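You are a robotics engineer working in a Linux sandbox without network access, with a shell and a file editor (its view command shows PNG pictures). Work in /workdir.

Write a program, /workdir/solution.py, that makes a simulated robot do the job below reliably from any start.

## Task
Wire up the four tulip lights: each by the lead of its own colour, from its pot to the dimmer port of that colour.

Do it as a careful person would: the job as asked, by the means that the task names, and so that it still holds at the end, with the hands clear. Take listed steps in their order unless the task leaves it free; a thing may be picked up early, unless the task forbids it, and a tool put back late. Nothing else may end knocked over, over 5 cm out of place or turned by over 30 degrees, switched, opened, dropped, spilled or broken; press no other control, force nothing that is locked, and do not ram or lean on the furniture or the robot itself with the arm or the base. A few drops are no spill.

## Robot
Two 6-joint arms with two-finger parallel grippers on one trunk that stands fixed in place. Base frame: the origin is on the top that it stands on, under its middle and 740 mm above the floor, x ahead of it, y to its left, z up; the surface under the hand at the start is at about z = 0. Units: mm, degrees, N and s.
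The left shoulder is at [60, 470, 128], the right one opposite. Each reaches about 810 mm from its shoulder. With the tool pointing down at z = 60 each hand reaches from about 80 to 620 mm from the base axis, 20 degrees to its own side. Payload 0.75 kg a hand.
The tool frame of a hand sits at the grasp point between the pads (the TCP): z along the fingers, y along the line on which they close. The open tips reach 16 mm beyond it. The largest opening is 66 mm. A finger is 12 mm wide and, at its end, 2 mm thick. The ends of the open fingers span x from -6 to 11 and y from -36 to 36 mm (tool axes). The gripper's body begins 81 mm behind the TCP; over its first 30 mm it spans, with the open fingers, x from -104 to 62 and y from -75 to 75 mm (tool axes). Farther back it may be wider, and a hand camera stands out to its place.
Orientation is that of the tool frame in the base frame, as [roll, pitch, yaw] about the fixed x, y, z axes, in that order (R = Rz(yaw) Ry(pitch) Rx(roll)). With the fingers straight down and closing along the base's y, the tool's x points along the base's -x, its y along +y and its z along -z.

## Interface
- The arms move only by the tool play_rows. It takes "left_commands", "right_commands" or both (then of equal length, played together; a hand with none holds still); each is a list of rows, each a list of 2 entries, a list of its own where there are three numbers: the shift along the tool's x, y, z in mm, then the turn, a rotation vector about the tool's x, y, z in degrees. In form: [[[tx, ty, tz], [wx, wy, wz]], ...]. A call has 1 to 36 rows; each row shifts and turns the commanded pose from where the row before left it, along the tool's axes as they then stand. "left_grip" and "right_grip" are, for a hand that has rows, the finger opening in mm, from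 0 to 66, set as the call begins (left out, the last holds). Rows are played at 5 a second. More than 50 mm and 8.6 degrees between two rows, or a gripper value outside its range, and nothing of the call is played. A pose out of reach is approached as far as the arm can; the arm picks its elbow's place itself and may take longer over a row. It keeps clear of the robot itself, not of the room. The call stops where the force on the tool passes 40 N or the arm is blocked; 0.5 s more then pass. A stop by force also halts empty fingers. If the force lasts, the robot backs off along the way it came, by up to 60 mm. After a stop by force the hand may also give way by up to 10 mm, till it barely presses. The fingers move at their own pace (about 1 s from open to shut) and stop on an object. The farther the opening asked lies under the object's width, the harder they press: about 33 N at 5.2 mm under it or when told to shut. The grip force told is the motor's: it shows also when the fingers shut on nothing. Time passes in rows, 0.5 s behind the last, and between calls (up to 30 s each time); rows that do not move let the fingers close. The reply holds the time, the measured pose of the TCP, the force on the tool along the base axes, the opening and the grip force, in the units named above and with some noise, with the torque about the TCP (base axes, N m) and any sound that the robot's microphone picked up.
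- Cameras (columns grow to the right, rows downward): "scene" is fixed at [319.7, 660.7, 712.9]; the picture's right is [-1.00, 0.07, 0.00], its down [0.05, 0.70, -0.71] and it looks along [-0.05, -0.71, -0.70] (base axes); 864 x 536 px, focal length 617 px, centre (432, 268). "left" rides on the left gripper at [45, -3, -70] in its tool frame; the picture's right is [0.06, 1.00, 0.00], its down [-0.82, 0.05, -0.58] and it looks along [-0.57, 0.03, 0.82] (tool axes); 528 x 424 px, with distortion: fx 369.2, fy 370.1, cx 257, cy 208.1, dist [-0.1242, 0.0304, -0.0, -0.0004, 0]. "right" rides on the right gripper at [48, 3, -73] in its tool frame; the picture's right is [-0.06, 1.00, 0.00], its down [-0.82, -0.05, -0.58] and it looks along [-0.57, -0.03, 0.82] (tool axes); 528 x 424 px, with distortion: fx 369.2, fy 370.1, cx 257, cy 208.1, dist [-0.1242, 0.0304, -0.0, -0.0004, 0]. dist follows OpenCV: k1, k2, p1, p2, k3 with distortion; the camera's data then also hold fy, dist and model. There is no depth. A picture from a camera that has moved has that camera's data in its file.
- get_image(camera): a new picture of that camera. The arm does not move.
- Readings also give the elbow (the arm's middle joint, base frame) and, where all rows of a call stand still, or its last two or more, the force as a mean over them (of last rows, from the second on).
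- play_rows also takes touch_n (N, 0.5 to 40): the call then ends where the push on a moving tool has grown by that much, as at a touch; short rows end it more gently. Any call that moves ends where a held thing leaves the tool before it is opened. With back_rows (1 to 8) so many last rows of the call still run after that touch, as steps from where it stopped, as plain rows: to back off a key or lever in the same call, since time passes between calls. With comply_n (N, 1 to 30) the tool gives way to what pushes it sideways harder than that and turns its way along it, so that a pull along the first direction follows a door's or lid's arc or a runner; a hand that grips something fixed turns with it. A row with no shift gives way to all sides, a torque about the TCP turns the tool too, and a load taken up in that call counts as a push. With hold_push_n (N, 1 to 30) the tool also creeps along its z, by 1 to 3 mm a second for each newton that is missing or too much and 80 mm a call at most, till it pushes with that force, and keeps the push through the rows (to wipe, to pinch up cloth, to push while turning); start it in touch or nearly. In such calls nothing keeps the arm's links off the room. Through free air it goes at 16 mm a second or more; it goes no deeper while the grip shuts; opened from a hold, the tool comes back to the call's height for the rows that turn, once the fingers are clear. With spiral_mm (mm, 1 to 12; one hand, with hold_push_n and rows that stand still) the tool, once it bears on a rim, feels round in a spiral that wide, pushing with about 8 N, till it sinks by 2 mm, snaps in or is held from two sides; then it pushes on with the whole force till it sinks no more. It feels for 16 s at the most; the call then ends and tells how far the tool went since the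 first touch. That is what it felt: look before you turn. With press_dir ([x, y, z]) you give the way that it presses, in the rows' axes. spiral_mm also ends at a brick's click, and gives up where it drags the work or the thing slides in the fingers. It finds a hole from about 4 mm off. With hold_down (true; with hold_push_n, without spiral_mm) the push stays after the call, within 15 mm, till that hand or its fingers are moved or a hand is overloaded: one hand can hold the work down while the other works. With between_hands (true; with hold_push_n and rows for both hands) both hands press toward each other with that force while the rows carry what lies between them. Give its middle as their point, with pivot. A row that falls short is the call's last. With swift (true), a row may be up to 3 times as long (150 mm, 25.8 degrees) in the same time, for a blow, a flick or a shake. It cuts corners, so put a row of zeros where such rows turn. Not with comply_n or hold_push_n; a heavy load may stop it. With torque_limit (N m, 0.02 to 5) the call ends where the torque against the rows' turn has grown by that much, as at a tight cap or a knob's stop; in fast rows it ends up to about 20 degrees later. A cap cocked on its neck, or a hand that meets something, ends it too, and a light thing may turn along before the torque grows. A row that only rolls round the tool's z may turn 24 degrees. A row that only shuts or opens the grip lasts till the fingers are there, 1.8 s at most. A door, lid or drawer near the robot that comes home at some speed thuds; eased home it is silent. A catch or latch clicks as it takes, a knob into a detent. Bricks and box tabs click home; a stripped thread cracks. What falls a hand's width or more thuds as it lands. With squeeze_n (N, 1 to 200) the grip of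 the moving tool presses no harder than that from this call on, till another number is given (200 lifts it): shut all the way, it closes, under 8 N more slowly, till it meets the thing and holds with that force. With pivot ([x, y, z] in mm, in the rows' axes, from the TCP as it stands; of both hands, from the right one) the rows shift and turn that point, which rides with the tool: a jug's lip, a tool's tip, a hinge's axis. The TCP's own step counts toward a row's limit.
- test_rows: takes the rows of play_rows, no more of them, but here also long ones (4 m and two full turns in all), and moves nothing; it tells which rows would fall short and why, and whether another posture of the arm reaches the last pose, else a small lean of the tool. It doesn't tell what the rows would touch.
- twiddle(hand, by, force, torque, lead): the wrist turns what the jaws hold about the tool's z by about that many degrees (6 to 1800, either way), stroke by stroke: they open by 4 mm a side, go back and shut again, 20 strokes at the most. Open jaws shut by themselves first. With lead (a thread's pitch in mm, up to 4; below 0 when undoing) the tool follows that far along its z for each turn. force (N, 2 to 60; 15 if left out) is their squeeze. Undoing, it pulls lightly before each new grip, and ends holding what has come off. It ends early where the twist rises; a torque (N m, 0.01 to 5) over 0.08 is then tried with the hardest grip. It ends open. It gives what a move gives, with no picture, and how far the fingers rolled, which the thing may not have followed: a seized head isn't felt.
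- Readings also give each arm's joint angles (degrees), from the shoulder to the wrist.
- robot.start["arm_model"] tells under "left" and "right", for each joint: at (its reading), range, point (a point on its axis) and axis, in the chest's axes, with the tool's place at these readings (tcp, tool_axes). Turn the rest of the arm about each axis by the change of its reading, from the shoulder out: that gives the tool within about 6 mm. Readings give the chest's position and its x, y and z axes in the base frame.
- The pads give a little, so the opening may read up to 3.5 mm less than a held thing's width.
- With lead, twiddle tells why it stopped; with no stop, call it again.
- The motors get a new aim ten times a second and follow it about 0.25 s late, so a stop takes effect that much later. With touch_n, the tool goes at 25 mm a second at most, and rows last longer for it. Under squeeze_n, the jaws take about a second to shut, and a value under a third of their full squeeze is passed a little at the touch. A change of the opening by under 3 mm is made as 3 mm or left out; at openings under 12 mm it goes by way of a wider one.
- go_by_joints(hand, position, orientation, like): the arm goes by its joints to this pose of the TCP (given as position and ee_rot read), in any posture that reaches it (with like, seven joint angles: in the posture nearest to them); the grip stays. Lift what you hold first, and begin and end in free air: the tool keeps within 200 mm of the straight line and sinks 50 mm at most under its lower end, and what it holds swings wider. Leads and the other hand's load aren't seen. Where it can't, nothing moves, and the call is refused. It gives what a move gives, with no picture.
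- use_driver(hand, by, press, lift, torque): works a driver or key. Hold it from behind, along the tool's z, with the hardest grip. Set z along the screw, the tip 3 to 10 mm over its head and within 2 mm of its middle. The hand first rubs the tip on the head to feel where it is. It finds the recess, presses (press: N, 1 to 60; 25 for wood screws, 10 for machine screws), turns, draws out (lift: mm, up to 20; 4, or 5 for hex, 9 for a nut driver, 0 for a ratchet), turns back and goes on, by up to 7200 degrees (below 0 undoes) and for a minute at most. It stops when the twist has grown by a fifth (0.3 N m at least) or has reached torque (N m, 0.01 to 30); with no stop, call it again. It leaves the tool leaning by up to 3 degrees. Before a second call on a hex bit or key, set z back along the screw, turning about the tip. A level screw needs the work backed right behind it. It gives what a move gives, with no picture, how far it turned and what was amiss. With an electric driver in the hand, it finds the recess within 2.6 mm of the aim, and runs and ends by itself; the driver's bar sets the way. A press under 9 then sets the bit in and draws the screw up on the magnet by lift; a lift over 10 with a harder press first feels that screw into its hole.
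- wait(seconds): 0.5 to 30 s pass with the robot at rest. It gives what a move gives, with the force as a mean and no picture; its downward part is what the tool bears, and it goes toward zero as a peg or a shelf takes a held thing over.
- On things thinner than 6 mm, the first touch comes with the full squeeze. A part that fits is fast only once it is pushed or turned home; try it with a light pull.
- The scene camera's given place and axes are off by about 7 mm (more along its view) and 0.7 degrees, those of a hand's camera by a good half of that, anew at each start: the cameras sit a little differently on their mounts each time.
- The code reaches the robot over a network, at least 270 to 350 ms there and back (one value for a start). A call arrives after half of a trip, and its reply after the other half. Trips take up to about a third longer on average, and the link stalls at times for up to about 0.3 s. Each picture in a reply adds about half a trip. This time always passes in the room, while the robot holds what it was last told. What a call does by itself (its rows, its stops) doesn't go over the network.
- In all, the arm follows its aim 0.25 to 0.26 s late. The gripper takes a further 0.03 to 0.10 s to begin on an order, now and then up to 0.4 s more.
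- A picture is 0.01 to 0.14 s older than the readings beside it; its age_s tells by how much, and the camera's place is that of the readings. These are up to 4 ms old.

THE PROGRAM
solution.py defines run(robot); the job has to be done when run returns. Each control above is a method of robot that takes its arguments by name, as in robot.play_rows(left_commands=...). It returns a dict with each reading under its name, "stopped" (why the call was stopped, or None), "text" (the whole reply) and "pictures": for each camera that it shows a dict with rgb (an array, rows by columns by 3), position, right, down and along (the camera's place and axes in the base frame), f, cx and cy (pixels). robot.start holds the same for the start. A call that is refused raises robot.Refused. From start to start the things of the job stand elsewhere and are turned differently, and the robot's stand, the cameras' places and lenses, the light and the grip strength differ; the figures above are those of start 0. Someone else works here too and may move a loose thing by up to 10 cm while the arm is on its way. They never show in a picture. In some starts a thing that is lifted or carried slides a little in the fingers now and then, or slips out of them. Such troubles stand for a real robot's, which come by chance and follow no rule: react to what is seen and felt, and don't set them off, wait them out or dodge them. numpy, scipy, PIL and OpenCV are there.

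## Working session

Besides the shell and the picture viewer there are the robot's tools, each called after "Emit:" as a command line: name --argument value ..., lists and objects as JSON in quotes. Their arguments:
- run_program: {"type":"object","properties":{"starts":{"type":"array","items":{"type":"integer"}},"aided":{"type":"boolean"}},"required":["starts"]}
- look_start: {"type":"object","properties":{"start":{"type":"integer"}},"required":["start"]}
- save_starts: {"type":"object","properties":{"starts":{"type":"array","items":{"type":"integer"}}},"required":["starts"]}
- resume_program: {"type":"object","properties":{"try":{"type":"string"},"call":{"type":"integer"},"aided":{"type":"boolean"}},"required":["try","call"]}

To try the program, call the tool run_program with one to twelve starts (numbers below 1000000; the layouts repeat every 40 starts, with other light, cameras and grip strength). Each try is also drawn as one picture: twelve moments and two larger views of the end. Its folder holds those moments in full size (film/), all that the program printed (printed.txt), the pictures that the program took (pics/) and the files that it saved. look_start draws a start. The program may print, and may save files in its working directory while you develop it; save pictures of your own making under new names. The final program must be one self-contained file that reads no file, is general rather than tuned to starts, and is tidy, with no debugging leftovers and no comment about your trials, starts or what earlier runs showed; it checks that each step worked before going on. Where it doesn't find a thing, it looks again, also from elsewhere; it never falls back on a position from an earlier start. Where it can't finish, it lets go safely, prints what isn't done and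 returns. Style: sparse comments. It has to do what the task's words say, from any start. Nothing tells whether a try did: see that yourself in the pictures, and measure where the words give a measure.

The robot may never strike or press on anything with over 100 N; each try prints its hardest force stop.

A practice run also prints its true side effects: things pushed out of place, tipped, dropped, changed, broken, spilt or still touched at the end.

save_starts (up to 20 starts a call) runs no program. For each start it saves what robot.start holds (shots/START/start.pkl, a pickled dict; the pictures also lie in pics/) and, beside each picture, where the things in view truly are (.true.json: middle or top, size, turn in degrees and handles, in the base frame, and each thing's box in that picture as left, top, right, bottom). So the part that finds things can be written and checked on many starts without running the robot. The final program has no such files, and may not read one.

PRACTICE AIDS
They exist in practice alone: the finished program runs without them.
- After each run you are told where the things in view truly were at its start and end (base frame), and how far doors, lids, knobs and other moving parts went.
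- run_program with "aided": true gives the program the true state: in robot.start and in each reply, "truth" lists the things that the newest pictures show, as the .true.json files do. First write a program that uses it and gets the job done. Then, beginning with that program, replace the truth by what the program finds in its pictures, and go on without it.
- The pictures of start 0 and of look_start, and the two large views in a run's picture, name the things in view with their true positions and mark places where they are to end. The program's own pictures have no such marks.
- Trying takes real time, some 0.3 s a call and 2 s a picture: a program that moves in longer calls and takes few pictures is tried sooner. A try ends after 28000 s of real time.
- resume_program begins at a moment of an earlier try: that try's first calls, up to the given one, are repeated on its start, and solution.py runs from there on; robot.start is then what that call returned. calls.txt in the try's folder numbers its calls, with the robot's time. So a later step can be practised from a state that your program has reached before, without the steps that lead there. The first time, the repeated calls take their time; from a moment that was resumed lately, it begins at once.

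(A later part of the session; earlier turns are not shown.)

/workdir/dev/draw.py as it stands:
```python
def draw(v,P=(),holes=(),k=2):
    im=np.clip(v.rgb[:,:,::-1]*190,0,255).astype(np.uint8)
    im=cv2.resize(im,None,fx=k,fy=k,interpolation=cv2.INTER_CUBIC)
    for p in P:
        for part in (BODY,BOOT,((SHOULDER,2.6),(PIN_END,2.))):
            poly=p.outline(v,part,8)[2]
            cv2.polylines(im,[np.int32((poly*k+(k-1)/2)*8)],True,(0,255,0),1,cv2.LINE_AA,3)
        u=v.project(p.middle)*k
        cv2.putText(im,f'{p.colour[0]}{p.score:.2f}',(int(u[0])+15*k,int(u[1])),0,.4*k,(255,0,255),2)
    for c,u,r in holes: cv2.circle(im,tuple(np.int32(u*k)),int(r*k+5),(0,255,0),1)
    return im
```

```bash
cd /workdir && sed -n 1,360p src/e_job.py
```

```text
class Wiring:
    """The whole job, and what is known of the sockets and the plugs."""
    # Places for the left hand in the base frame.
    PARK, HUB = np.array([320., 400, 290]), np.array([220., 170, 240])
    TILTS = (30, 35, 24, 17)
    ORDER = (1, 5, 6, 2, 0, 3, 7, 4)
    ATTEMPTS = 44

    def __init__(self, robot):
        self.robot = robot
        self.arms = Arm(robot, 'left'), Arm(robot, 'right')
        self.active = None
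        self.row = row_shape()
        self.votes = np.zeros((8, len(COLOURS)))
        self.colours = {}
        self.seen = []
        self.filled, self.home = set(), set()
        self.setbacks, self.shifts = np.zeros((2, 8), int)
        self.held = self.source = None

    # Moving about

    def obstacles(self, arm, apart=None):
        stand = [(-arm.origin[0], -arm.origin[1], z, 58 if z < 110 else 28) for z in range(0, 500, 25)]
        return np.vstack([self.row, stand, *(plug_shape(self.seated(k)) for k in self.filled - {apart})])

    def strain(self, arm, p, R, gap, margin, apart=None):
        """How awkward a pose is; infinite where it is out of reach or too near something."""
        q = arm.posture(p, R)
        reach = np.linalg.norm(arm.wrist(p, R))
        if q is None or reach > 587 or clearance(self.obstacles(arm, apart), p, R, gap) < margin:
            return np.inf
        return max(0, reach - 555)/4 + max(0, 20 - q[4])/2

    def slack(self, colour, p):
        """Whether a plug of this colour can be here without pulling on the other end of its lead."""
        return all(np.linalg.norm(p - SOCKETS[k] + 38*X) < CORD - 25 for k in self.filled if self.colours[k] == colour)

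    def plan(self, arm, p, R, height):
        """Postures up, across and down to a pose, as far back from the row as it takes; or None."""
        here, axes = arm.pose()
        balls, gap = self.obstacles(arm), AJAR if self.held else OPEN
        margin = min(12, clearance(balls, here, axes, gap) - 3, clearance(balls, p, R, gap) - 3)
        floor = min(here[2], p[2], height) - 5

        def over(place, back, height):
            return np.array([min(place[0], -back), place[1], max(place[2], height)])

        def clear(place, axes):
            return (place[2] > floor and clearance(balls, place, axes, gap) > margin
                    and (not self.held or self.slack(self.held.colour, place)))

        hub = self.HUB*[1, arm.sign, 1] - arm.origin, attitude(0, 10)
        for z, between in itertools.product(sorted({height, min(height, 75), floor})[::-1], ([], [hub])):
            for first, last in ((30, 30), (70, 70), (110, 30), (30, 110), (120, 120), (170, 170), (-99, -99)):
                try:
                    path = arm.path([(over(here, first, z), axes), *between, (over(p, last, z), R), (p, R)], 28)
                except Stopped:
                    continue
                if all(clear(*arm.pose(q)) for q in path):
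                    return path
        return None

    def travel(self, arm, p, R, height=75., grip=None):
        path = self.plan(arm, p, R, height)
        if path is None:
            raise Stopped('there is no clear way')
        arm.follow(path, grip)

    def use(self, arm):
        """Parks the other arm."""
        other = self.active
        if other not in (None, arm):
            self.travel(other, self.PARK*[1, other.sign, 1] - other.origin, attitude(0, 0), 150)
        self.active = arm

    def look_at(self, arm, target, distance, tilt, heading=0.):
        """A view of a place from about this distance and tilt, or None where the arm has none."""
        place, axes = arm.mounted(arm.errors)
        sight = axes @ unit(np.array([0, -.14, 1]))
        swings = (0, -25*arm.sign, 25*arm.sign, -heading)
        for swing, more, scale in itertools.product(swings, (0, -12, 12, -24), (1, .85, 1.2, 1.5)):
            R = attitude(heading + swing, tilt + more)
            p = target - R @ (sight*distance*scale + place - arm.tip)
            path = p[2] > 40 and self.strain(arm, p, R, OPEN, 15) < 8 and self.plan(arm, p, R, 85.)
            if path:
                self.use(arm)
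                arm.follow(path, grip=OPEN)
                return arm.look()
        return None

    def nearer(self, place):
        """The arms, the one nearer to this place first."""
        return sorted(self.arms, key=lambda arm: -arm.sign*(place[1] + arm.origin[1]))

    # Seeing

    def sight_holes(self, arm, view, within):
        pairs = {k: pair for k, pair in match_holes(view, find_holes(view), within).items() if k not in self.filled}
        for k, (colour, _) in pairs.items():
            if k in PORTS:
                self.votes[k, COLOURS.index(colour)] += 1
        if pairs:
            arm.calibrate(view, [(k, uv) for k, (_, uv) in pairs.items()])
        return pairs

    def sight_flowers(self, arm, view):
        patch = np.array([[0, y, z] for y in range(-16, 17, 4) for z in range(-20, 21, 4)]) + FLOWER
        for k in POTS:
            uv = view.project(patch + SOCKETS[k]*Y)
            uv = uv[sample(arm.fingers, uv, 1.) < .5]
            if len(uv) > len(patch)/2:
                shares = np.array([sample(view.masks[colour], uv).mean() for colour in COLOURS])
                self.votes[k] += shares if shares[:3].max() < .2 else shares*[1, 1, 1, 0]

    def sight_plugs(self, arm, view, expected=()):
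        """Finds the lying plugs in a view and puts them in place of what was known there."""
        hidden = arm.fingers.astype(np.uint8)
        for k in self.filled:
            for part in BODY, BOOT:
                cv2.fillConvexPoly(hidden, np.int32(self.seated(k).outline(view, part, 4)[2]), 1)
        expected = [plug.flat() for plug in (*expected, *self.loose())]
        found = [p for p in find_plugs(view, hidden > 0, expected)
                 if p.score > .5 and (p.middle[0] < 0 or abs(p.middle[1]) > 290)]
        for colour in {p.colour for p in found}:
            self.seen = [p for p in self.seen
                         if p.colour != colour or sample(hidden, view.project(p.along(np.c_[[-24, 14]])), 1.).any()]
        self.seen = sorted(found, key=lambda p: -p.score) + self.seen
        return found

    def sight_seated(self, view, k):
        """Notes it if a socket is empty or its plug stands out; returns the plug where it is made out."""
        clear = np.zeros(view.value.shape, bool)
        plug = max((fit_plug(view, self.seated(k, out), (4, 1.5, .7, 3, 3), clear) for out in (0, 3, 6)),
                   key=lambda p: p.score)
        if plug.score > .5:
            if plug.middle[0] < SEATED - 2.2:
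                self.home.discard(k)
            return plug
        if find_mouth(view, k, self.colours[k]) is not None:
            self.filled.discard(k)
            self.home.discard(k)
        return None

    def seated(self, k, out=0.):
        return Plug(self.colours[k], SOCKETS[k] + X*(SEATED - out), 0)

    def lying(self, colour):
        """The best guesses at the loose plugs of a colour."""
        plugs = []
        for plug in self.seen:
            if plug.colour == colour and all(np.linalg.norm(plug.middle - p.middle) > 12 for p in plugs):
                plugs.append(plug)
        return plugs[:len(self.empty(colour))]

    def loose(self):
        return [plug for colour in COLOURS for plug in self.lying(colour)]

    def empty(self, colour):
        return [k for k in sorted(self.colours) if self.colours[k] == colour and k not in self.filled]

    def partner(self, k):
        return next(j for j, colour in self.colours.items() if j != k and colour == self.colours[k])

    def forget(self, plug):
        self.seen = [p for p in self.seen if p.colour != plug.colour or np.linalg.norm(p.middle - plug.middle) > 20]

    def search(self, k):
        """Looks the table over, near this socket's lead first and differently after each setback."""
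        colour = self.colours[k]
        known = self.ends(colour)
        start = np.mean([end.middle for end in known] or [SOCKETS[k]], 0)*Y - 90*X
        distance, tilt, swing = ((290, 0, 8), (230, 20, 25), (250, 10, -15))[self.setbacks[k] % 3]
        places = [np.array([x, y, 0.]) for x in (-80, -220) for y in range(-385, 386, 110)]
        for place in sorted(places, key=lambda place: np.linalg.norm(place - start)):
            for arm in self.nearer(place):
                view = self.look_at(arm, place, distance, tilt, -arm.sign*swing)
                if view:
                    self.sight_plugs(arm, view)
                    break
            if len(self.ends(colour)) > len(known):
                return
        raise Stopped(f'a {colour} plug was not found')

    # Getting ready

    def prepare(self):
        for arm in self.arms:
            p, R = arm.pose()
            away = [(np.array([300, p[1], p[2]]), R)] if p[0] > 305 else []
            arm.move(*away, (self.PARK*[1, arm.sign, 1], attitude(0, 0)))
            arm.anchor(arm.aim)
        for arm in self.arms:
            self.use(arm)
            self.get_bearings(arm)
        for distance, y in itertools.product((300, 380, 240), (200, -200, 60, -60)):
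            if self.read_colours():
                return
            arm = self.arms[y < 0]
            view = self.look_at(arm, np.array([20, y, 100.]), distance, 30)
            if view:
                self.sight_holes(arm, view, 6)
                self.sight_flowers(arm, view)
        raise Stopped('the colours of the flowers and the ports are not clear')

    def get_bearings(self, arm):
        """Finds the row, calibrates the arm against its sockets and surveys this side of the table."""
        s = arm.sign
        arm.move((self.HUB*[1, s, 1], attitude(0, 0)))
        for x, y, z in (215, 0, 200), (265, 0, 150), (265, s*70, 150), (215, s*70, 140), (275, -s*20, 120), (200, 0, 130):
            with suppress(Stopped):
                arm.move((np.array([x, y - 20, z]), attitude(0, 5)))
            views = [arm.look()]
            found = match_row(arm, views[0], find_holes(views[0]))
            if found:
                break
        else:
            raise Stopped('the row of sockets was not found')
        arm.errors[12:] = arm.expected[12:] = found[0]
        arm.calibrate(views[0], found[1])
        for target, distance, tilt, heading in (
                ((-90, s*70, 0), 300, 0, -s*5), ((0, s*40, 45), 200, 30, 0), ((20, s*200, 100), 330, 30, 0),
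                ((-90, s*260, 0), 300, 0, -s*12), ((0, s*200, 45), 200, 28, s*8)):
            view = self.look_at(arm, np.array(target, float), distance, tilt, heading)
            if view:
                self.sight_holes(arm, view, 18 if len(views) < 3 else 8)
                views.append(view)
        arm.measure_fingers(views)
        for view in views:
            self.sight_flowers(arm, arm.locate(view))
            self.sight_plugs(arm, view)

    def read_colours(self):
        """Gives each colour one pot and one port, once three of each are plain."""
        for group in POTS, PORTS:
            votes = self.votes[list(group)]
            shares = votes/(votes.sum(1, keepdims=True) + .2)
            best = max(itertools.permutations(range(4)), key=lambda order: shares[range(4), order].sum())
            if np.sort(shares[range(4), best])[1] < .5:
                return False
            self.colours.update({k: COLOURS[i] for k, i in zip(group, best)})
        return True

    # Planning

    def pick_strain(self, arm, plug, held):
        p, R = held.carried(plug.middle, plug.heading)
        strain = self.strain(arm, p, R, AJAR, -3) + self.strain(arm, p - RUN_UP*R[:, 2], R, AJAR, -3)/4
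        return strain if strain == np.inf else strain + 2*max(0, 4 - clearance(self.obstacles(arm), p, R, AJAR))

    def best_lean(self, arm, k, held):
        """The cost and the lean at which the hand best brings a plug home in this socket."""
        options = []
        for lean in -arm.sign*np.array([0, 10, 20, 30]):
            pose = held.carried(self.seated(k).middle, 0, lean)
            options.append((self.strain(arm, *pose, AJAR, -1, k) + abs(lean)/5, lean))
            if options[-1][0] <= abs(lean)/5 + 2:
                break
        return min(options)

    def route(self, plug, k, arms):
        """The cheapest way for one hand to take this plug to that socket: cost, arm and grasp."""
        best = (np.inf, None, None)
        for arm, tilt, forward in itertools.product(arms, self.TILTS, (3, -3, -8)):
            held, cost = grasp(plug.colour, tilt, forward), abs(tilt - 30)/2 + (3 - forward)
            cost += max(0, np.linalg.norm(arm.wrist(*held.carried(SOCKETS[k]))) - 500)/50
            if cost < best[0]:
                cost += self.pick_strain(arm, plug, held)
            if cost < best[0]:
                cost += self.best_lean(arm, k, held)[0]
            if cost < best[0]:
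                best = (cost, arm, held)
        return best

    def free_places(self, plug, near, coming=()):
        """Places on the table to lay this plug, those near that point and clear of the other leads first."""
        others = [other for other in self.loose() if not overlap(other, plug)]
        mates = [end for end in self.ends(plug.colour) if not overlap(end, plug) or end.middle[2] > 30][:1]
        leads = [coming, *map(self.ends, COLOURS)]
        places = [np.array([x, y, LYING]) for x in range(-210, -60, 20) for y in range(-300, 301, 20)]

        def cost(place):
            laid = Plug(plug.colour, place, 0)
            room = min([np.linalg.norm(place - other.along(at)) for other in others for at in (-20, 0, 20)] + [50])
            under = sum(self.hindrance(ends, laid) for ends in leads)
            over = sum(self.hindrance([laid, *mates], other) for other in others)
            return np.linalg.norm(place - near) + 8*(50 - room) + 8*(under + over)

        return sorted((place for place in places if self.slack(plug.colour, place)), key=cost)

    def detour(self, plug, k, arms, coming=()):
        """An arm, a grasp and a place to lay a plug, from where it has a clear route to its socket."""
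        grasps = [grasp(plug.colour, tilt, forward) for tilt in (25, 10, 35, -5, -20, -35) for forward in (0, -8)]
        picks = [(self.pick_strain(arm, plug, held), arm, held) for arm in arms for held in grasps]
        picks = sorted((pick for pick in picks if pick[0] < np.inf), key=lambda pick: pick[0]//2)[:6]
        near = plug.middle + (SOCKETS[k] - 90*X - plug.middle)*(.15 if coming else .5)
        for place in self.free_places(plug, near, coming)[:80]:
            for heading in (0, np.copysign(25, plug.heading)):
                laid = Plug(plug.colour, place, heading)
                pick = next((pick for pick in picks if self.pick_strain(pick[1], laid, pick[2]) < 6), None)
                if pick and self.route(laid, k, self.arms)[0] < 9:
                    return pick[1], pick[2], laid
        raise Stopped(f'a {plug.colour} plug is out of reach')

    def way(self, plug, k, arms, coming):
        """Arm and grasp for this plug, and the place to lay it first if it can't go straight in."""
        _, arm, held = self.route(plug, k, arms)
        return (arm, held, None) if arm and not coming else self.detour(plug, k, arms, coming)

    def hindrance(self, ends, plug):
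        """How much a lead, given by the known ones of its two plugs, is in the way of picking up this plug."""
        seated = [end for end in ends if end.middle[2] > 30]
        points = [end.along(np.c_[-24:15:6])[:, :2] for end in seated]
        if len(ends) == 2 and ends[0].colour != plug.colour:
            points.append(cord_shape(*ends))
        if not points:
            return 0.
        away = np.linalg.norm(plug.along(np.c_[[-10, 2, 14]])[:, None, :2] - np.vstack(points), axis=-1).min()
        pose = grasp(plug.colour, 30, 3).carried(plug.middle, plug.heading)
        room = min([clearance(plug_shape(end), *pose, AJAR) for end in seated] + [5])
        return max(0, 28 - away)**2/10 + min(5 - room, 12)**2

    def ends(self, colour):
        return [self.seated(k) for k in self.filled if self.colours[k] == colour] + self.lying(colour)

    def assign(self):
        """The loose plugs by their sockets. The left one of two goes left, so that the cord gets no twist."""
        jobs = {}
        for colour in COLOURS:
            plugs, sockets = self.lying(colour), self.empty(colour)
            left = np.cross(Z, sum(plug.axis for plug in plugs) + X/2)
            if len(plugs) == 1:
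                sockets.sort(key=lambda k: abs(SOCKETS[k, 1] - plugs[0].middle[1]))
            jobs.update(zip(sockets, sorted(plugs, key=lambda plug: -plug.middle @ left)))
        return jobs

    def lead(self, colour, jobs, done):
        """The plugs of a lead as they will be when these of the jobs are done."""
        sockets = [k for k in self.filled | set(jobs) if self.colours[k] == colour]
        return [jobs[k] if k in jobs and k not in done else self.seated(k) for k in sockets]

    def schedule(self, jobs):
        """The first job of the order in which the leads hinder each other least."""
        @cache
        def hindrance(k, colour, done):
            return self.hindrance(self.lead(colour, jobs, done), jobs[k])

        def options(done):
            for k in set(jobs) - done:
                cost = sum(hindrance(k, c, frozenset(j for j in done if self.colours[j] == c)) for c in COLOURS)
                cost += 4*(k in PORTS and self.partner(k) not in done | self.filled)
                yield cost - self.ORDER.index(k)*len(done)/20 + rest(done | {k}), k

        @cache
        def rest(done):
            return min(options(done), default=(0,))[0]

        return min(options(frozenset()), key=lambda option: option[0] + 12*self.setbacks[option[1]])[1]
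```

```bash
cd /workdir && sed -n 360,700p src/e_job.py; cat dev/hooks.py
```

```text
        return min(options(frozenset()), key=lambda option: option[0] + 12*self.setbacks[option[1]])[1]

    def buried(self, k, jobs):
        """A job whose plug would come to lie under the lead that job k moves, and that lead as it would be."""
        before, after = (self.lead(self.colours[k], jobs, done) for done in ((), {k}))
        for j, plug in jobs.items():
            if j != k and self.shifts[j] < 2 and self.hindrance(after, plug) > self.hindrance(before, plug) + 20:
                return j, after
        return None

    # Handling

    def examine(self, arm, plug, tilt):
        """Looks at a lying plug from close by, from the sides too if need be; None if it lies elsewhere by now."""
        known = None
        for distance, less, swing in (150, 12, 0), (250, 25, 0), (170, 10, 35), (170, 10, -35), (150, 0, 0):
            view = self.look_at(arm, plug.middle, distance, tilt - less, plug.heading + swing)
            if view is None:
                continue
            self.sight_holes(arm, view, 4)
            self.forget(plug)
            alike = [p for p in self.sight_plugs(arm, view, [plug]) if p.colour == plug.colour]
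            found = min(alike, key=lambda p: np.linalg.norm(p.middle - plug.middle), default=None)
            if found and np.linalg.norm(found.middle - plug.middle) < 30:
                plug = found
                known = found if known is None or found.score > known.score - .1 else known
                if distance < 200 and known.score > .65:
                    break
            elif found and not known and len(self.lying(plug.colour)) == len(self.empty(plug.colour)):
                return None
        if not known:
            self.seen = [p for p in self.seen if p.colour != plug.colour]
            raise Stopped(f'a {plug.colour} plug is not where it was seen')
        self.seen.insert(0, known)
        return known

    def pinch(self, arm, plug, held, side):
        """Slides the fingers in around a lying plug and shuts them; returns their pose.

        They stay together until just over it and may come from one side, so that no cord gets between them.
        """
        p, R = held.carried(plug.flat().middle, plug.heading)
        way, aside = R[:, 2]/-R[2, 2], side*R[:, 1]
        start, over = p - RUN_UP*R[:, 2] + aside, p - (12 + plug.middle[2] + 12*abs(plug.axis[2]))*way
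        crowded = any(0 < np.linalg.norm(other.middle - plug.middle) < 26 for other in self.loose())
        if np.linalg.norm(turn_vector(arm.pose()[1].T @ R)) > 25 or np.linalg.norm(arm.pose()[0] - start) > 70:
            self.travel(arm, start, R)
        arm.grip(SHUT)
        arm.move((start, R), *([(over + aside, R), (over, R)] if side else []), step=10)
        arm.approach(over, R, 10*way, 1.)
        arm.grip(NARROW if crowded else AJAR)
        for _ in range(3):
            miss = arm.move((p, R), step=4)[2]
            if abs(miss) < 1.5:
                break
        if miss > 3.5:
            raise Stopped(f'the fingers do not get down beside a {plug.colour} plug')
        arm.grip(0)
        return p, R

    def pick(self, arm, plug, held, setbacks):
        """Takes a plug up. A grip wider than the plug has caught a cord as well; the plug's ends are tried then."""
        holds = [held] + [grasp(plug.colour, held.tilt, forward) for forward in (-7, 8)]
        for tries, held in enumerate(holds, setbacks):
            p, R = self.pinch(arm, plug, held, (0, 8, -8)[tries % 3])
            if arm.gap < GRIPPED + .4 or held is holds[-1]:
                break
            self.let_go(arm)
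        self.forget(plug)
        self.take(arm, plug)
        self.source = plug.middle
        # Backward first, out from under any cord that lies across it.
        poses = (p + 10*Z - 22*plug.axis, R), (p - RUN_UP*R[:, 2], R)
        arm.move(*poses[arm.posture(*poses[0]) is None:], step=8)

    def drag(self, k, plug):
        """Pulls a plug that is hard to get at into the open by its boot."""
        holds = [grasp(plug.colour, tilt, -22) for tilt in (35, 45, 20, 0, -20)]
        arm, held = min(itertools.product(self.arms, holds), key=lambda pick: self.pick_strain(pick[0], plug, pick[1]))
        plug = self.examine(arm, plug, min(held.tilt, 35))
        if plug is None:
            return
        if self.pick_strain(arm, plug, held) == np.inf:
            raise Stopped(f'a {plug.colour} plug is out of reach')
        p, R = self.pinch(arm, plug, held, (0, 8, -8)[self.setbacks[k]//3 % 3])
        pull = -55*unit(plug.flat().axis + 1.2*X)
        arm.move((p + pull + 4*Z, R), step=6)
        self.let_go(arm)
        self.forget(plug)
        self.seen.insert(0, Plug(plug.colour, plug.middle + pull, plug.heading))
        self.setbacks[k] += 1

    def take(self, arm, plug):
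        if not 10 < arm.gap < 15:
            raise Stopped(f'a {plug.colour} plug was missed')
        self.held = plug.seen_from(*arm.pose())
        self.feel(arm)

    def feel(self, arm, view=None):
        """Measures how the plug sits in the fingers; returns it in the row frame."""
        view = view or arm.look()
        here, axes = arm.pose()
        plug = find_held(view, self.held.placed(here, axes), axes)
        if arm.gap < 9 or plug.score < .45:
            raise Stopped(f'a {plug.colour} plug does not sit right in the fingers')
        self.held = plug.seen_from(here, axes)
        return plug

    def lay(self, arm, laid):
        """Lowers the held plug to this place on the table and lets go."""
        R = attitude(laid.heading, np.clip(self.held.tilt, -35, 40))
        plug = self.held.placed(np.zeros(3), R)
        p = laid.middle - plug.middle + Z*(1 + 20*abs(plug.axis[2]))
        p[2] = max(p[2], LYING/2)
        self.travel(arm, p + 25*Z, R)
        arm.move((p, R), step=5)
        self.let_go(arm)
        self.seen.insert(0, laid)

    def let_go(self, arm):
        arm.grip(AJAR)
        self.held = None
        p, R = arm.pose()
        arm.move((p - 12*R[:, 2], R), (p - 40*R[:, 2] - 12*X, R), step=8)

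    def line_up(self, arm, k):
        """Brings the held plug's pin squarely before the socket's hole."""
        for _ in range(4):
            cost, lean = self.best_lean(arm, k, self.held)
            if cost == np.inf or self.held.carried(np.zeros(3))[0][2] > -1:
                raise Stopped(f'a {self.held.colour} plug has shifted in the fingers')
            mouth = SOCKETS[k]
            away = arm.pose()[0] - mouth
            if np.linalg.norm(away[1:]) > 15 or away[0] < -70:
                # Over a long way the cord is lifted clear of the other leads.
                height = np.clip(45 + .45*abs(away[1]), 75, 140)
                self.travel(arm, *self.held.carried(mouth - X*(PIN_END + 40), 0, lean), height)
            arm.move(self.held.carried(mouth - X*(PIN_END + 20), 0, lean), step=6)
            view = arm.look()
            hole = find_mouth(view, k, self.colours[k])
            if hole is not None:
                arm.calibrate(view, [(k, hole)])
                mouth = view.meet(hole, 0, 0.)
            if abs(self.feel(arm, view).rise) > 8:
                continue
            arm.approach(*self.held.carried(mouth - X*(PIN_END + 2.5), 0, lean), 15*X, .5)
            plug = self.feel(arm)
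            if np.linalg.norm((plug.along(PIN_END) - mouth)[1:]) < 1.3 and abs(plug.rise) < 2.5:
                return True
        raise Stopped('a plug would not line up with its socket')

    def push(self, arm, k):
        """Presses the held plug straight in, ever harder while it won't go; tells whether it snapped or bottomed.

        Each press ends lightly, because the robot drops its aim unannounced under a lasting high force.
        """
        start, aim, (along, up, give) = arm.pose()[0][0], arm.aim, arm.rates()
        advance = force = lift = 0.
        arm.heard, cut, bottomed, depths = '', False, False, []
        for _ in range(40):
            snapped = 'snap' in arm.heard
            goal = aim + along*(advance + 1.5) + up*lift
            forces = [force]*4 + [np.clip(force - 6, 0, 9)] if force else [0]*3
            if cut:
                forces = [min(force, 18)]*2 + forces
            cut = arm.press([goal + give*newtons for newtons in forces])
            moved = arm.pose()[0][0] - start - advance
            advance += max(moved, 0)
            if advance > 6:
                self.filled.add(k)
            if snapped and moved < .4 or moved < -4:
                break
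            if 'snap' in arm.heard:
                force = min(force, 18)
                continue
            if moved < 1:
                force += 4 if force > 5 else 3
            if force > 12:
                plug = self.feel(arm)
                depths.append(plug.middle[0] - SEATED)
                lift = np.clip(lift + np.clip(.5*plug.rise, -1.5, 1.5), -4, 4)
                bottomed = force > 24 and len(depths) > 3 and -2 < depths[-1] < depths[-4] + .4
                on_rim = force > 16 and depths[-1] < -7.5
                if bottomed or on_rim or force > 56 or arm.pose()[0][0] > -5:
                    break
        arm.relax()
        return bottomed or 'snap' in arm.heard

    def insert(self, arm, k):
        """Pushes the lined-up plug home, lets go and sees that it stays; False if its pin has missed the hole."""
        home = self.push(arm, k)
        if self.feel(arm).middle[0] < SEATED - 7:
            self.filled.discard(k)
            return False
        self.filled.add(k)
        self.let_go(arm)
        if home:
            self.home.add(k)
        self.sight_seated(arm.look(), k)
        if k not in self.home:
            raise Stopped(f'a {self.colours[k]} plug is not home')
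        return True

    def connect(self, k, plug, coming=()):
        """Takes a loose plug to this socket, or for now only out of the way of a coming lead."""
        arm, held, _ = self.way(plug, k, self.arms, coming)
        plug = self.examine(arm, plug, held.tilt)
        if plug is None:
            return
        suits = self.route(plug, k, [arm])[0] < self.route(plug, k, self.arms)[0] + 5
        chosen, held, laid = self.way(plug, k, [arm] if suits and not coming else self.arms, coming)
        if chosen is not arm:
            arm, plug = chosen, self.examine(chosen, plug, held.tilt)
        if plug is None:
            return
        k = next((j for j, other in self.assign().items() if other is plug), k)
        self.pick(arm, plug, held, self.setbacks[k])
        if laid:
            self.lay(arm, laid)
        elif not any(self.line_up(arm, k) and self.insert(arm, k) for _ in range(3)):
            raise Stopped(f'a {plug.colour} plug did not find its hole')
        self.survey(arm, (plug.middle[1] + (laid.middle if laid else SOCKETS[k])[1])/2)

    def survey(self, arm, y):
        """Looks over the table where a lead has just been moved, as it may have swept other plugs along."""
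        view = self.loose() and self.look_at(arm, np.array([-90, y, 0]), 280, 0)
        if view:
            self.sight_plugs(arm, view)

    def reseat(self, k):
        """Takes a new hold of a plug that may be short of home, and pushes it on."""
        held, tries = grasp(self.colours[k], 30, -3), self.setbacks[k]
        ways = [(arm, *self.best_lean(arm, k, held)) for arm in self.nearer(SOCKETS[k])]
        ways = [way for way in ways if way[1] < np.inf] or ways
        arm, _, lean = ways[tries//3 % len(ways)]
        view = self.look_at(arm, self.seated(k).middle, 160, 20, (25, 0, -25)[tries % 3])
        if view:
            self.sight_holes(arm, view, 4)
        plug = view and self.sight_seated(view, k)
        if not plug:
            raise Stopped(f'no {self.colours[k]} plug is seen in its socket')
        p, R = held.carried(plug.middle, 0, lean)
        self.travel(arm, p - 30*R[:, 2] - 12*X, R, grip=AJAR)
        arm.approach(p, R, 12*X, .5)
        arm.grip(0)
        self.take(arm, plug)
        if not self.insert(arm, k):
            raise Stopped(f'a {plug.colour} plug has come out of its hole')

    def recover(self):
        """After a setback: leaves a held plug in its socket or on the table, and draws the hand clear."""
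        if self.active:
            for step in Arm.reset, self.put_back, self.let_go:
                with suppress(*TROUBLE):
                    step(self.active)
        self.held = None

    def put_back(self, arm):
        if not self.held or arm.gap < 9:
            return
        p, R = arm.pose()
        plug = self.held.placed(p, R)
        if plug.middle[2] < 15 or plug.middle[0] > SEATED - 7:
            return
        if plug.middle[0] > -45:
            arm.move((p - 25*X, R), step=6)
        level = grasp(plug.colour, np.clip(self.held.tilt, -35, 40), 0)
        for place in self.free_places(plug, self.source)[:40]:
            laid = Plug(plug.colour, place, plug.heading)
            if self.pick_strain(arm, laid, level) < 8:
                return self.lay(arm, laid)

    def inspect(self):
        """Looks all the plugs over once more, in case later work has pulled one out."""
        for group in (0, 1), (2, 3), (4, 5), (6, 7):
            place = SOCKETS[list(group)].mean(0) + SEATED*X
            for arm in self.nearer(place):
                view = self.look_at(arm, place, 220, 15)
                if view:
                    for k in group:
                        self.sight_seated(view, k)
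                    break

    def choose(self):
        """The socket that is to be worked on next, the step that it needs and what that takes."""
        jobs = self.assign()
        steps = [(self.setbacks[k] - 2, k, self.reseat) for k in self.filled - self.home]
        steps += [(self.setbacks[k] - 2.5, k, self.search) for k in set(range(8)) - self.filled - set(jobs)]
        if jobs:
            k = self.schedule(jobs)
            steps.append((self.setbacks[k], k, self.connect, jobs[k]))
        _, k, step, *plug = min(steps, key=lambda step: step[0])
        if plug and self.setbacks[k] % 3 == 2:
            return k, self.drag, *plug
        buried = plug and self.buried(k, jobs)
        if buried:
            k, coming = buried
            self.shifts[k] += 1
            return k, step, jobs[k], coming
        return k, step, *plug

    def attempt(self):
        k, step, *details = self.choose()
        try:
            step(k, *details)
        except TROUBLE:
            self.setbacks[k] += 1
            for plug in details[:1]:
                self.forget(plug)
            self.recover()

    def work(self):
        self.prepare()
        inspections = 0
        for _ in range(self.ATTEMPTS):
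            self.attempt()
            if len(self.home) == 8 and inspections < 3:
                inspections += 1
                with suppress(*TROUBLE):
                    self.inspect()
            if len(self.home) == 8:
                return

    def report(self):
        for k in sorted(set(range(8)) - self.home):
            name = self.colours.get(k, f'number {k + 1}')
            print(f"Not done: no plug is known to be home in the {name} {'pot' if k in POTS else 'port'}.")


def run(robot):
    job = Wiring(robot)
    try:
        job.work()
    except TROUBLE as trouble:
        print(f'Given up: {trouble}.')
        job.recover()
    with suppress(*TROUBLE):
        job.use(None)
    job.report()


import pickle, os, sys, traceback, time, copy
np.set_printoptions(precision=2, suppress=True, linewidth=220)
exec(open('/workdir/dev/draw.py').read())
LOG = sys.stdout if os.getcwd().endswith('workdir') else open('log.txt', 'w')
class Spy:
    def __init__(s, robot): s.r = robot; s.start = robot.start; s.Refused = robot.Refused; s.n = 0; s.log = []; s.truth = None; s.t = 0; s.grip = 0
    def __getattr__(s, name):
        def f(**k):
            r = getattr(s.r, name)(**k); s.n += 1
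            s.log.append((name, k, {a: b for a, b in r.items() if a != 'pictures'}))
            s.truth = r.get('truth'); s.t = r.get('time_s', s.t); s.grip = max(s.grip, r.get('left_grasp_force', 0), r.get('right_grasp_force', 0))
            for l in r.get('text', '').split('\n'):
                if not l.startswith(('left_', 'right_', 'chest', 'time_s', 'stops so', 'left joints', 'right joints')) and name != 'get_image': print('   >>', s.n, l[:110], file=LOG)
            return r
        return f
D = type('D', (), dict(V=[], spy=None, job=None, moves=[], states={}, story=[], force=0))
def force(arm): return np.array(D.spy.log[-1][2].get(arm.side + '_ft_force', [0, 0, 0]))
def say(*a): print(f'[{D.spy.n} v{len(D.V) - 1}]', *a, flush=True, file=LOG)
def tell(a): D.story.append(a)
def truth(colour, near):
    T = [t for t in (D.spy.truth or []) if t['name'] == colour + ' plug']
    if not T: return ''
    t = min(T, key=lambda t: np.linalg.norm(np.array(t['centre']) - near))
    return f"T{(np.array(t['centre']) - near).round(1)} h{t.get('yaw') + 90:.0f} r{t.get('tilt') - 90}"
def show(p, arm=None):
    if p is None: return 'None'
    return f'{p.colour} {p.middle.round(1)} h{p.heading:.1f} r{p.rise:.1f} s{p.score:.2f} ' + (truth(p.colour, p.middle + arm.origin) if arm else '')
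def wrap_method(cls, name, after=None, before=None):
    old = getattr(cls, name)
    def new(self, *a, **k):
        if before: before(self, *a, **k)
        try: r = old(self, *a, **k)
        except Stopped as e:
            if name in ('connect', 'reseat', 'recover', 'prepare', 'inspect', 'search', 'drag'): say(name, 'STOPPED', e); tell(f'!{D.spy.n}:{str(e)[-28:]}')
            raise
        except Exception as e:
            if name in ('connect', 'reseat', 'recover', 'prepare', 'inspect', 'search', 'drag'): say(name, 'ERROR', traceback.format_exc()); tell(f'!!ERROR{D.spy.n}:{str(e)[-28:]}')
            raise
        if after: after(r, self, *a, **k)
        return r
    setattr(cls, name, new)
def _look(v, arm):
    v.number = len(D.V); v.found = []; v.tag = sys._getframe(2).f_code.co_name
    if v.tag in ('look_at', 'feel'): v.tag += '_' + sys._getframe(3).f_code.co_name
    D.V.append(dict(side=arm.side, view=v, gap=arm.gap, call=D.spy.n, truth=D.spy.truth, arm=arm, pose=arm.pose(), held=D.job.held and tuple(D.job.held)))
    if len(D.V) > 8: flush(D.V[-9])
def flush(d):
    v = d.pop('view', None)
    if v is None: return
    cv2.imwrite(f'v{v.number:03d}_{v.tag}.jpg', draw(v, v.found, getattr(v, 'holes', ())), [1, 80])
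    arm = d.pop('arm')
    d.update(jpg=cv2.imencode('.png', np.clip(v.rgb*160, 0, 255).astype(np.uint8)[::8, ::8])[1], tag=v.tag, origin=arm.origin.copy(), found=[p.__dict__ for p in v.found], **{k: getattr(v, k) for k in ('position', 'axes', 'q', 'focal', 'centre', 'dist')})
wrap_method(Arm, 'look', _look)
_fit_holes = find_holes
def find_holes(view):
    view.holes = _fit_holes(view); return view.holes
_match_holes = match_holes
def match_holes(view, holes, within):
    m = _match_holes(view, holes, within)
    if m: say('  holes', ' '.join(f'{k}:{(view.project(SOCKETS[k]) - uv).round(1)}' for k, (_, uv) in m.items()))
    return m
_find_mouth = find_mouth
def find_mouth(view, k, colour):
    uv = _find_mouth(view, k, colour)
    say('  mouth', k, None if uv is None else (view.meet(uv, 0, 0.) - SOCKETS[k])[1:])
    if uv is None: tell('nomouth')
    else: view.holes = [(colour, uv, 8)]
    return uv
_find_held = find_held
def find_held(view, expected, axes):
    p = _find_held(view, expected, axes); view.found = [p]; arm = D.job.active
    h = p.seen_from(*arm.pose())
    say('  held', h.middle.round(1), f'{h.tilt:.1f} gap {arm.gap} |', show(p, arm)); return p
def _plugs(found, job, arm, view, *a):
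    view.found = found; say('  plugs', ' | '.join(f'{p.colour[0]}{p.middle[:2].round()}{p.heading:.0f} {p.score:.2f}' for p in found))
def snapshot(job):
    keep = {k: v for k, v in job.__dict__.items() if k not in ('robot', 'arms', 'active', 'row')}
    keep['seen'] = [p.__dict__ for p in job.seen]; keep['held'] = job.held and tuple(job.held)
    arms = [{k: v for k, v in a.__dict__.items() if k not in ('robot', 'chain', 'fingers')} for a in job.arms]
    D.states[D.spy.n] = copy.deepcopy((keep, arms, job.active and job.arms.index(job.active)))
def restore(robot, run, call):
    """The job as it was at this call of that run."""
    V, log, moves, fingers, states = pickle.load(open(f'/workdir/runs/{run}/views.pkl', 'rb'))
    robot.start = pickle.load(open(f'/workdir/runs/{run}/start.pkl', 'rb'))
    job = Wiring(robot); keep, arms, active = states[call]
    job.__dict__.update(keep); job.seen = [Plug(**p) for p in keep['seen']]; job.held = keep['held'] and Held(*keep['held'])
    for a, d, f in zip(job.arms, arms, fingers): a.__dict__.update(d); a.fingers = f
    job.active = None if active is None else job.arms[active]
    return job
wrap_method(Wiring, 'sight_plugs', _plugs)
wrap_method(Wiring, 'get_bearings', lambda r, j, arm: say('bearings', arm.side, arm.errors, arm.tip, arm.finger_end))
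wrap_method(Wiring, 'prepare', lambda r, j: say('colours', ''.join(j.colours[k][0] for k in range(8)), j.votes.max(1)))
wrap_method(Wiring, 'examine', lambda r, j, arm, *a: (say('examined', show(r, arm)), r is None and tell('moved')))
def _job(name):
    def f(j, k, plug=None, coming=()):
        snapshot(j); under = plug and sum(j.hindrance(j.ends(c), plug) for c in COLOURS)
        say('===', name, k, show(plug), under); tell(f'| {"shift" if coming else name[0]}{k}' + (f' under{under:.0f}' if under and under > 3 else ''))
    return f
wrap_method(Wiring, 'connect', before=_job('connect'))
wrap_method(Wiring, 'reseat', before=_job('reseat'))
wrap_method(Wiring, 'drag', before=_job('drag'))
wrap_method(Wiring, 'recover', before=lambda j: (snapshot(j), say('recover')))
wrap_method(Wiring, 'inspect', before=lambda j: (snapshot(j), say('=== inspect'), tell('| inspect')))
wrap_method(Wiring, 'search', before=lambda j, k: (say('search'), tell('search')))
wrap_method(Wiring, 'lay', before=lambda j, arm, laid: (say('lay', show(laid)), tell('lay')))
wrap_method(Wiring, 'pick', before=lambda j, arm, plug, held, n: (say('pick', arm.side, held), tell(arm.side[0].upper() + (f'{held.tilt}' if held.tilt != 30 else ''))))
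def _lean(r, j, *a):
    if sys._getframe(2).f_code.co_name == 'line_up' and r[1]: say('lean', r); tell(f'lean{r[1]}')
wrap_method(Wiring, 'best_lean', _lean)
def _pushed(r, j, arm, k): say('pushed', r); tell(f'F{D.force:.0f}' + ('' if 'snap' in arm.heard else 'bottomed' if r else 'FAILED')); D.force = 0
wrap_method(Wiring, 'push', _pushed, before=lambda j, *a: snapshot(j))
def _seated(r, j, view, k):
    if r: view.found = view.found + [r]
    say('seated', k, show(r, j.active))
    if r is None or abs(r.middle[0] - SEATED) > 1.5: tell(f'x{k}:{r and round(r.middle[0], 1)}')
wrap_method(Wiring, 'sight_seated', _seated)
wrap_method(Arm, 'grip', lambda r, arm, o: o == 0 and (say('  gap', arm.gap), arm.gap > 12.85 and tell(f'gap{arm.gap}')))
wrap_method(Arm, 'approach', lambda r, arm, p, *a: say('  approach', (arm.pose()[0] - p).round(1)))
def _press(r, arm, aims):
    f = sys._getframe(2).f_locals; D.force = max(D.force, f['force'])
    say(f"  push adv {f['advance']:.1f} F {f['force']} lift {f['lift']:.1f} at", arm.pose()[0].round(1), force(arm).round(), 'CUT'*r)
wrap_method(Arm, 'press', _press)
wrap_method(Arm, 'play', lambda r, arm, aims, *a, **k: D.moves.append((arm.side, sys._getframe(2).f_code.co_name, D.spy.n, np.array(aims), arm.q.copy(), force(arm), arm.rising.copy())))
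_init = Wiring.__init__
def _new(self, robot): _init(self, robot); D.job = self
Wiring.__init__ = _new
_run = run
def run(robot):
    D.spy = Spy(robot); t0 = time.time()
    if 'arm_model' in robot.start: pickle.dump(robot.start, open('start.pkl', 'wb'))
    try: _run(D.spy)
    except Exception: traceback.print_exc(file=LOG); print('CRASH', traceback.format_exc()[-300:])
    finally:
        for d in D.V: flush(d)
        pickle.dump((D.V, D.spy.log, D.moves, [a.fingers for a in D.job.arms], D.states), open('views.pkl', 'wb'))
        end = f'home {len(D.job.home)} grip {D.spy.grip} ' + ' '.join(D.story)[:600]
        say('END', end); print(end)
```

```bash
cd /workdir && ls runs/028_start11 | head -50; cat runs/028_start11/log.txt | grep -v '>>' | cut -c1-200 | awk 'NR<30 || /===|STOPPED|search|plugs/' | head -120
```

```text
calls.txt
film
film.png
log.txt
pics
printed.txt
solution.py
start.pkl
v000_get_bearings.jpg
v001_get_bearings.jpg
v002_look_at_get_bearings.jpg
v003_look_at_get_bearings.jpg
v004_look_at_get_bearings.jpg
v005_look_at_get_bearings.jpg
v006_look_at_get_bearings.jpg
v007_get_bearings.jpg
v008_look_at_get_bearings.jpg
v009_look_at_get_bearings.jpg
v010_look_at_get_bearings.jpg
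v011_look_at_get_bearings.jpg
v012_look_at_get_bearings.jpg
v013_look_at_examine.jpg
v014_feel_take.jpg
v015_line_up.jpg
v016_feel_line_up.jpg
v017_feel_push.jpg
v018_feel_push.jpg
v019_feel_insert.jpg
v020_insert.jpg
v021_look_at_survey.jpg
v022_look_at_examine.jpg
v023_feel_take.jpg
v024_line_up.jpg
v025_feel_line_up.jpg
v026_feel_push.jpg
v027_feel_push.jpg
v028_feel_push.jpg
v029_feel_insert.jpg
v030_insert.jpg
v031_look_at_survey.jpg
v032_look_at_examine.jpg
v033_feel_take.jpg
v034_line_up.jpg
v035_feel_line_up.jpg
v036_line_up.jpg
v037_feel_line_up.jpg
v038_feel_push.jpg
v039_feel_push.jpg
v040_feel_push.jpg
v041_feel_push.jpg
[11 v2]   holes 3:[-0.4 -0.3] 2:[-0.4 -0.3] 4:[-0.4 -0.2] 1:[-0.2 -0.6]
[13 v3]   holes 3:[-1.4 -2.7] 2:[-1.5 -2.5]
[15 v4]   holes 3:[-0.9  1.4] 0:[-1.3  1.6] 1:[-1.1  1.6]
[17 v5]   holes 1:[-1.3  0.3] 0:[-1.3 -0.2]
[19 v6]   holes 0:[-1.1  0.4] 1:[-1.2  0.5]
[19 v6]   plugs r[-113.  192.]-7 0.91 | y[-80. -51.]-20 0.88 | w[-58.  44.]11 0.79
[19 v6]   plugs r[-105.  264.]-5 0.89 | r[-113.  192.]-7 0.82 | w[-58.  43.]10 0.84 | w[-58. 125.]20 0.78
[19 v6]   plugs w[-58. 125.]21 0.87
[19 v6]   plugs 
[19 v6]   plugs r[-106.  264.]-6 0.94 | r[-114.  192.]-7 0.93
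[19 v6]   plugs 
[19 v6] bearings left [  0.02   0.34  -0.17   0.02   0.1    2.6   -1.82  -0.7   -0.7   -0.41  -0.46  -0.34 448.97 -18.79  -1.28] [ 4.   0.  16.5] None
[25 v8]   holes 3:[-2.1 -3.9] 2:[-2.2 -4.3] 4:[-2.  -3.4] 5:[-1.8 -3. ] 6:[-1.4 -1.9]
[27 v9]   holes 3:[ 6.  -2.1] 4:[ 6.3 -2.3] 5:[ 6.5 -2.6] 6:[ 7.2 -3.2]
[29 v10]   holes 3:[1.9 1.4] 4:[1.8 1.6] 5:[1.7 1.7] 7:[1.8 2.1] 6:[1.5 1.9]
[31 v11]   holes 6:[0.7 0.9] 7:[0.9 0.9]
[33 v12]   holes 7:[-1.1 -0.3] 6:[-0.4 -0.8]
[33 v12]   plugs r[-114.  193.]-5 0.93 | y[-80. -51.]-20 0.92 | b[ -37. -264.]-31 0.80 | w[-58.  44.]10 0.83
[33 v12]   plugs y[-80. -51.]-20 0.91 | y[ -77. -138.]-22 0.90 | w[-58.  44.]11 0.97
[33 v12]   plugs 
[33 v12]   plugs b[ -27. -271.]-22 0.92 | b[  -0. -204.]-21 0.91
[33 v12]   plugs b[ -27. -270.]-21 0.93 | b[  -0. -203.]-20 0.90
[33 v12]   plugs b[ -27. -270.]-22 0.92 | b[  -0. -203.]-21 0.92
[33 v12] bearings right [  1.32   0.55   0.2   -4.24  -0.22  -1.6   -3.44  -3.17   2.63  -0.15   0.18   0.14 448.45 -21.39  -3.11] [ 2.96  1.05 15.97] [  4.32 -11.32  96.06]
[33 v12] colours rwyrbwyb [0.7  1.   3.   6.   4.   3.   0.95 0.73]
[33 v12] === connect 1 white [-58.  125.1   7. ] h20.7 r-0.0 s0.87  0.0
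[36 v13]   holes 0:[0.  0.5] 1:[0.1 0.5]
[36 v13]   plugs w[-59.  43.]10 0.89 | w[-58. 125.]21 0.86
[36 v13] examined white [-58.2 125.2   7. ] h20.9 r0.1 s0.86 T[ 0.5 -0.8  1.4] h21 r0
[73 v21]   plugs r[-113.  192.]-6 0.88 | r[-105.  264.]-6 0.52
[73 v21] === connect 2 yellow [-79.7 -50.9   6.9] h-19.8 r-0.9 s0.91  0.0
[75 v22]   plugs y[-80. -48.]-27 0.91 | w[-56.  42.]14 0.84
[111 v31]   plugs r[-113.  193.]-5 0.86 | w[-55.  45.]-10 0.87
[111 v31] === connect 5 white [-54.5  45.4   6.9] h-10.4 r-0.4 s0.87  5.85444165308167
[114 v32]   plugs w[-55.  45.]-11 0.91
[163 v44]   plugs 
[163 v44] === connect 0 red [-104.9  263.7    7. ] h-5.9 r0.3 s0.52  0.0
[166 v45]   plugs r[-105.  263.]-6 0.91
[203 v54]   plugs r[-113.  191.]-4 0.91
[203 v54] === connect 3 red [-113.4  190.9    6.9] h-4.2 r-0.9 s0.91  0.0
[205 v55]   plugs r[-113.  191.]-4 0.91
[240 v64]   plugs 
[240 v64] === connect 7 blue [ -27.4 -270.4    6.9] h-22.3 r-0.4 s0.92  0.0
[243 v65]   plugs b[ -27. -271.]-22 0.93
[280 v74]   plugs 
[280 v74] === connect 4 blue [  -0.4 -203.3    6.9] h-21.1 r-0.3 s0.92  1.8766605756746955
[282 v75]   plugs 
[284 v76]   plugs 
[286 v77]   plugs y[ -78. -134.]-51 0.93
[288 v78]   plugs 
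[290 v79]   plugs 
[290 v79] connect STOPPED a blue plug is not where it was seen
[293 v79] search
[295 v80]   plugs 
[297 v81]   plugs y[ -77. -134.]-52 0.97
[299 v81] search STOPPED the arm fell short
[302 v81] search
[304 v82]   plugs y[ -78. -135.]-51 0.97
[306 v83]   plugs y[ -78. -135.]-50 0.92
[308 v84]   plugs 
[310 v85]   plugs 
[312 v86]   plugs y[ -77. -135.]-50 0.92
[314 v87]   plugs 
[316 v88]   plugs y[ -78. -136.]-51 0.77
[318 v89]   plugs y[ -77. -136.]-49 0.85 | b[  -9. -195.]-26 0.76
[318 v89] === drag 4 blue [  -9.4 -195.    10.9] h-26.2 r-14.9 s0.76  0.0
[320 v90]   plugs 
[322 v91]   plugs 
[324 v92]   plugs y[ -80. -135.]-41 0.82
[326 v93]   plugs y[ -78. -136.]-51 0.93
[328 v94]   plugs 
[328 v94] drag STOPPED a blue plug is not where it was seen
[331 v94] === connect 6 yellow [ -78.2 -135.9    6.9] h-50.9 r-0.4 s0.93  0.0
[333 v95]   plugs y[ -78. -136.]-51 0.92
[374 v103] search
[376 v104]   plugs 
[378 v105]   plugs 
[380 v106]   plugs 
[382 v107]   plugs 
[384 v108]   plugs 
[386 v109]   plugs 
[388 v110]   plugs 
[390 v111]   plugs 
[393 v112]   plugs 
[395 v113]   plugs 
[397 v114]   plugs 
[399 v115]   plugs 
[401 v116]   plugs 
[403 v117]   plugs 
[405 v118]   plugs 
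[407 v119]   plugs 
[407 v119] search STOPPED a blue plug was not found
[410 v119] search
[413 v120]   plugs 
[415 v121]   plugs 
[417 v121] search STOPPED the arm fell short
[420 v121] search
[422 v122]   plugs 
[424 v123]   plugs 
[426 v124]   plugs 
[428 v125]   plugs 
[430 v126]   plugs 
[432 v127]   plugs 
[434 v128]   plugs 
[436 v129]   plugs 
[439 v130]   plugs 
[441 v131]   plugs 
[443 v132]   plugs 
[445 v133]   plugs 
[447 v134]   plugs 
[449 v135]   plugs 
[451 v136]   plugs 
[453 v137]   plugs 
[453 v137] search STOPPED a blue plug was not found
[456 v137] search
[459 v138]   plugs 
[461 v139]   plugs 
[463 v140]   plugs 
[465 v141]   plugs 
[467 v142]   plugs 
```

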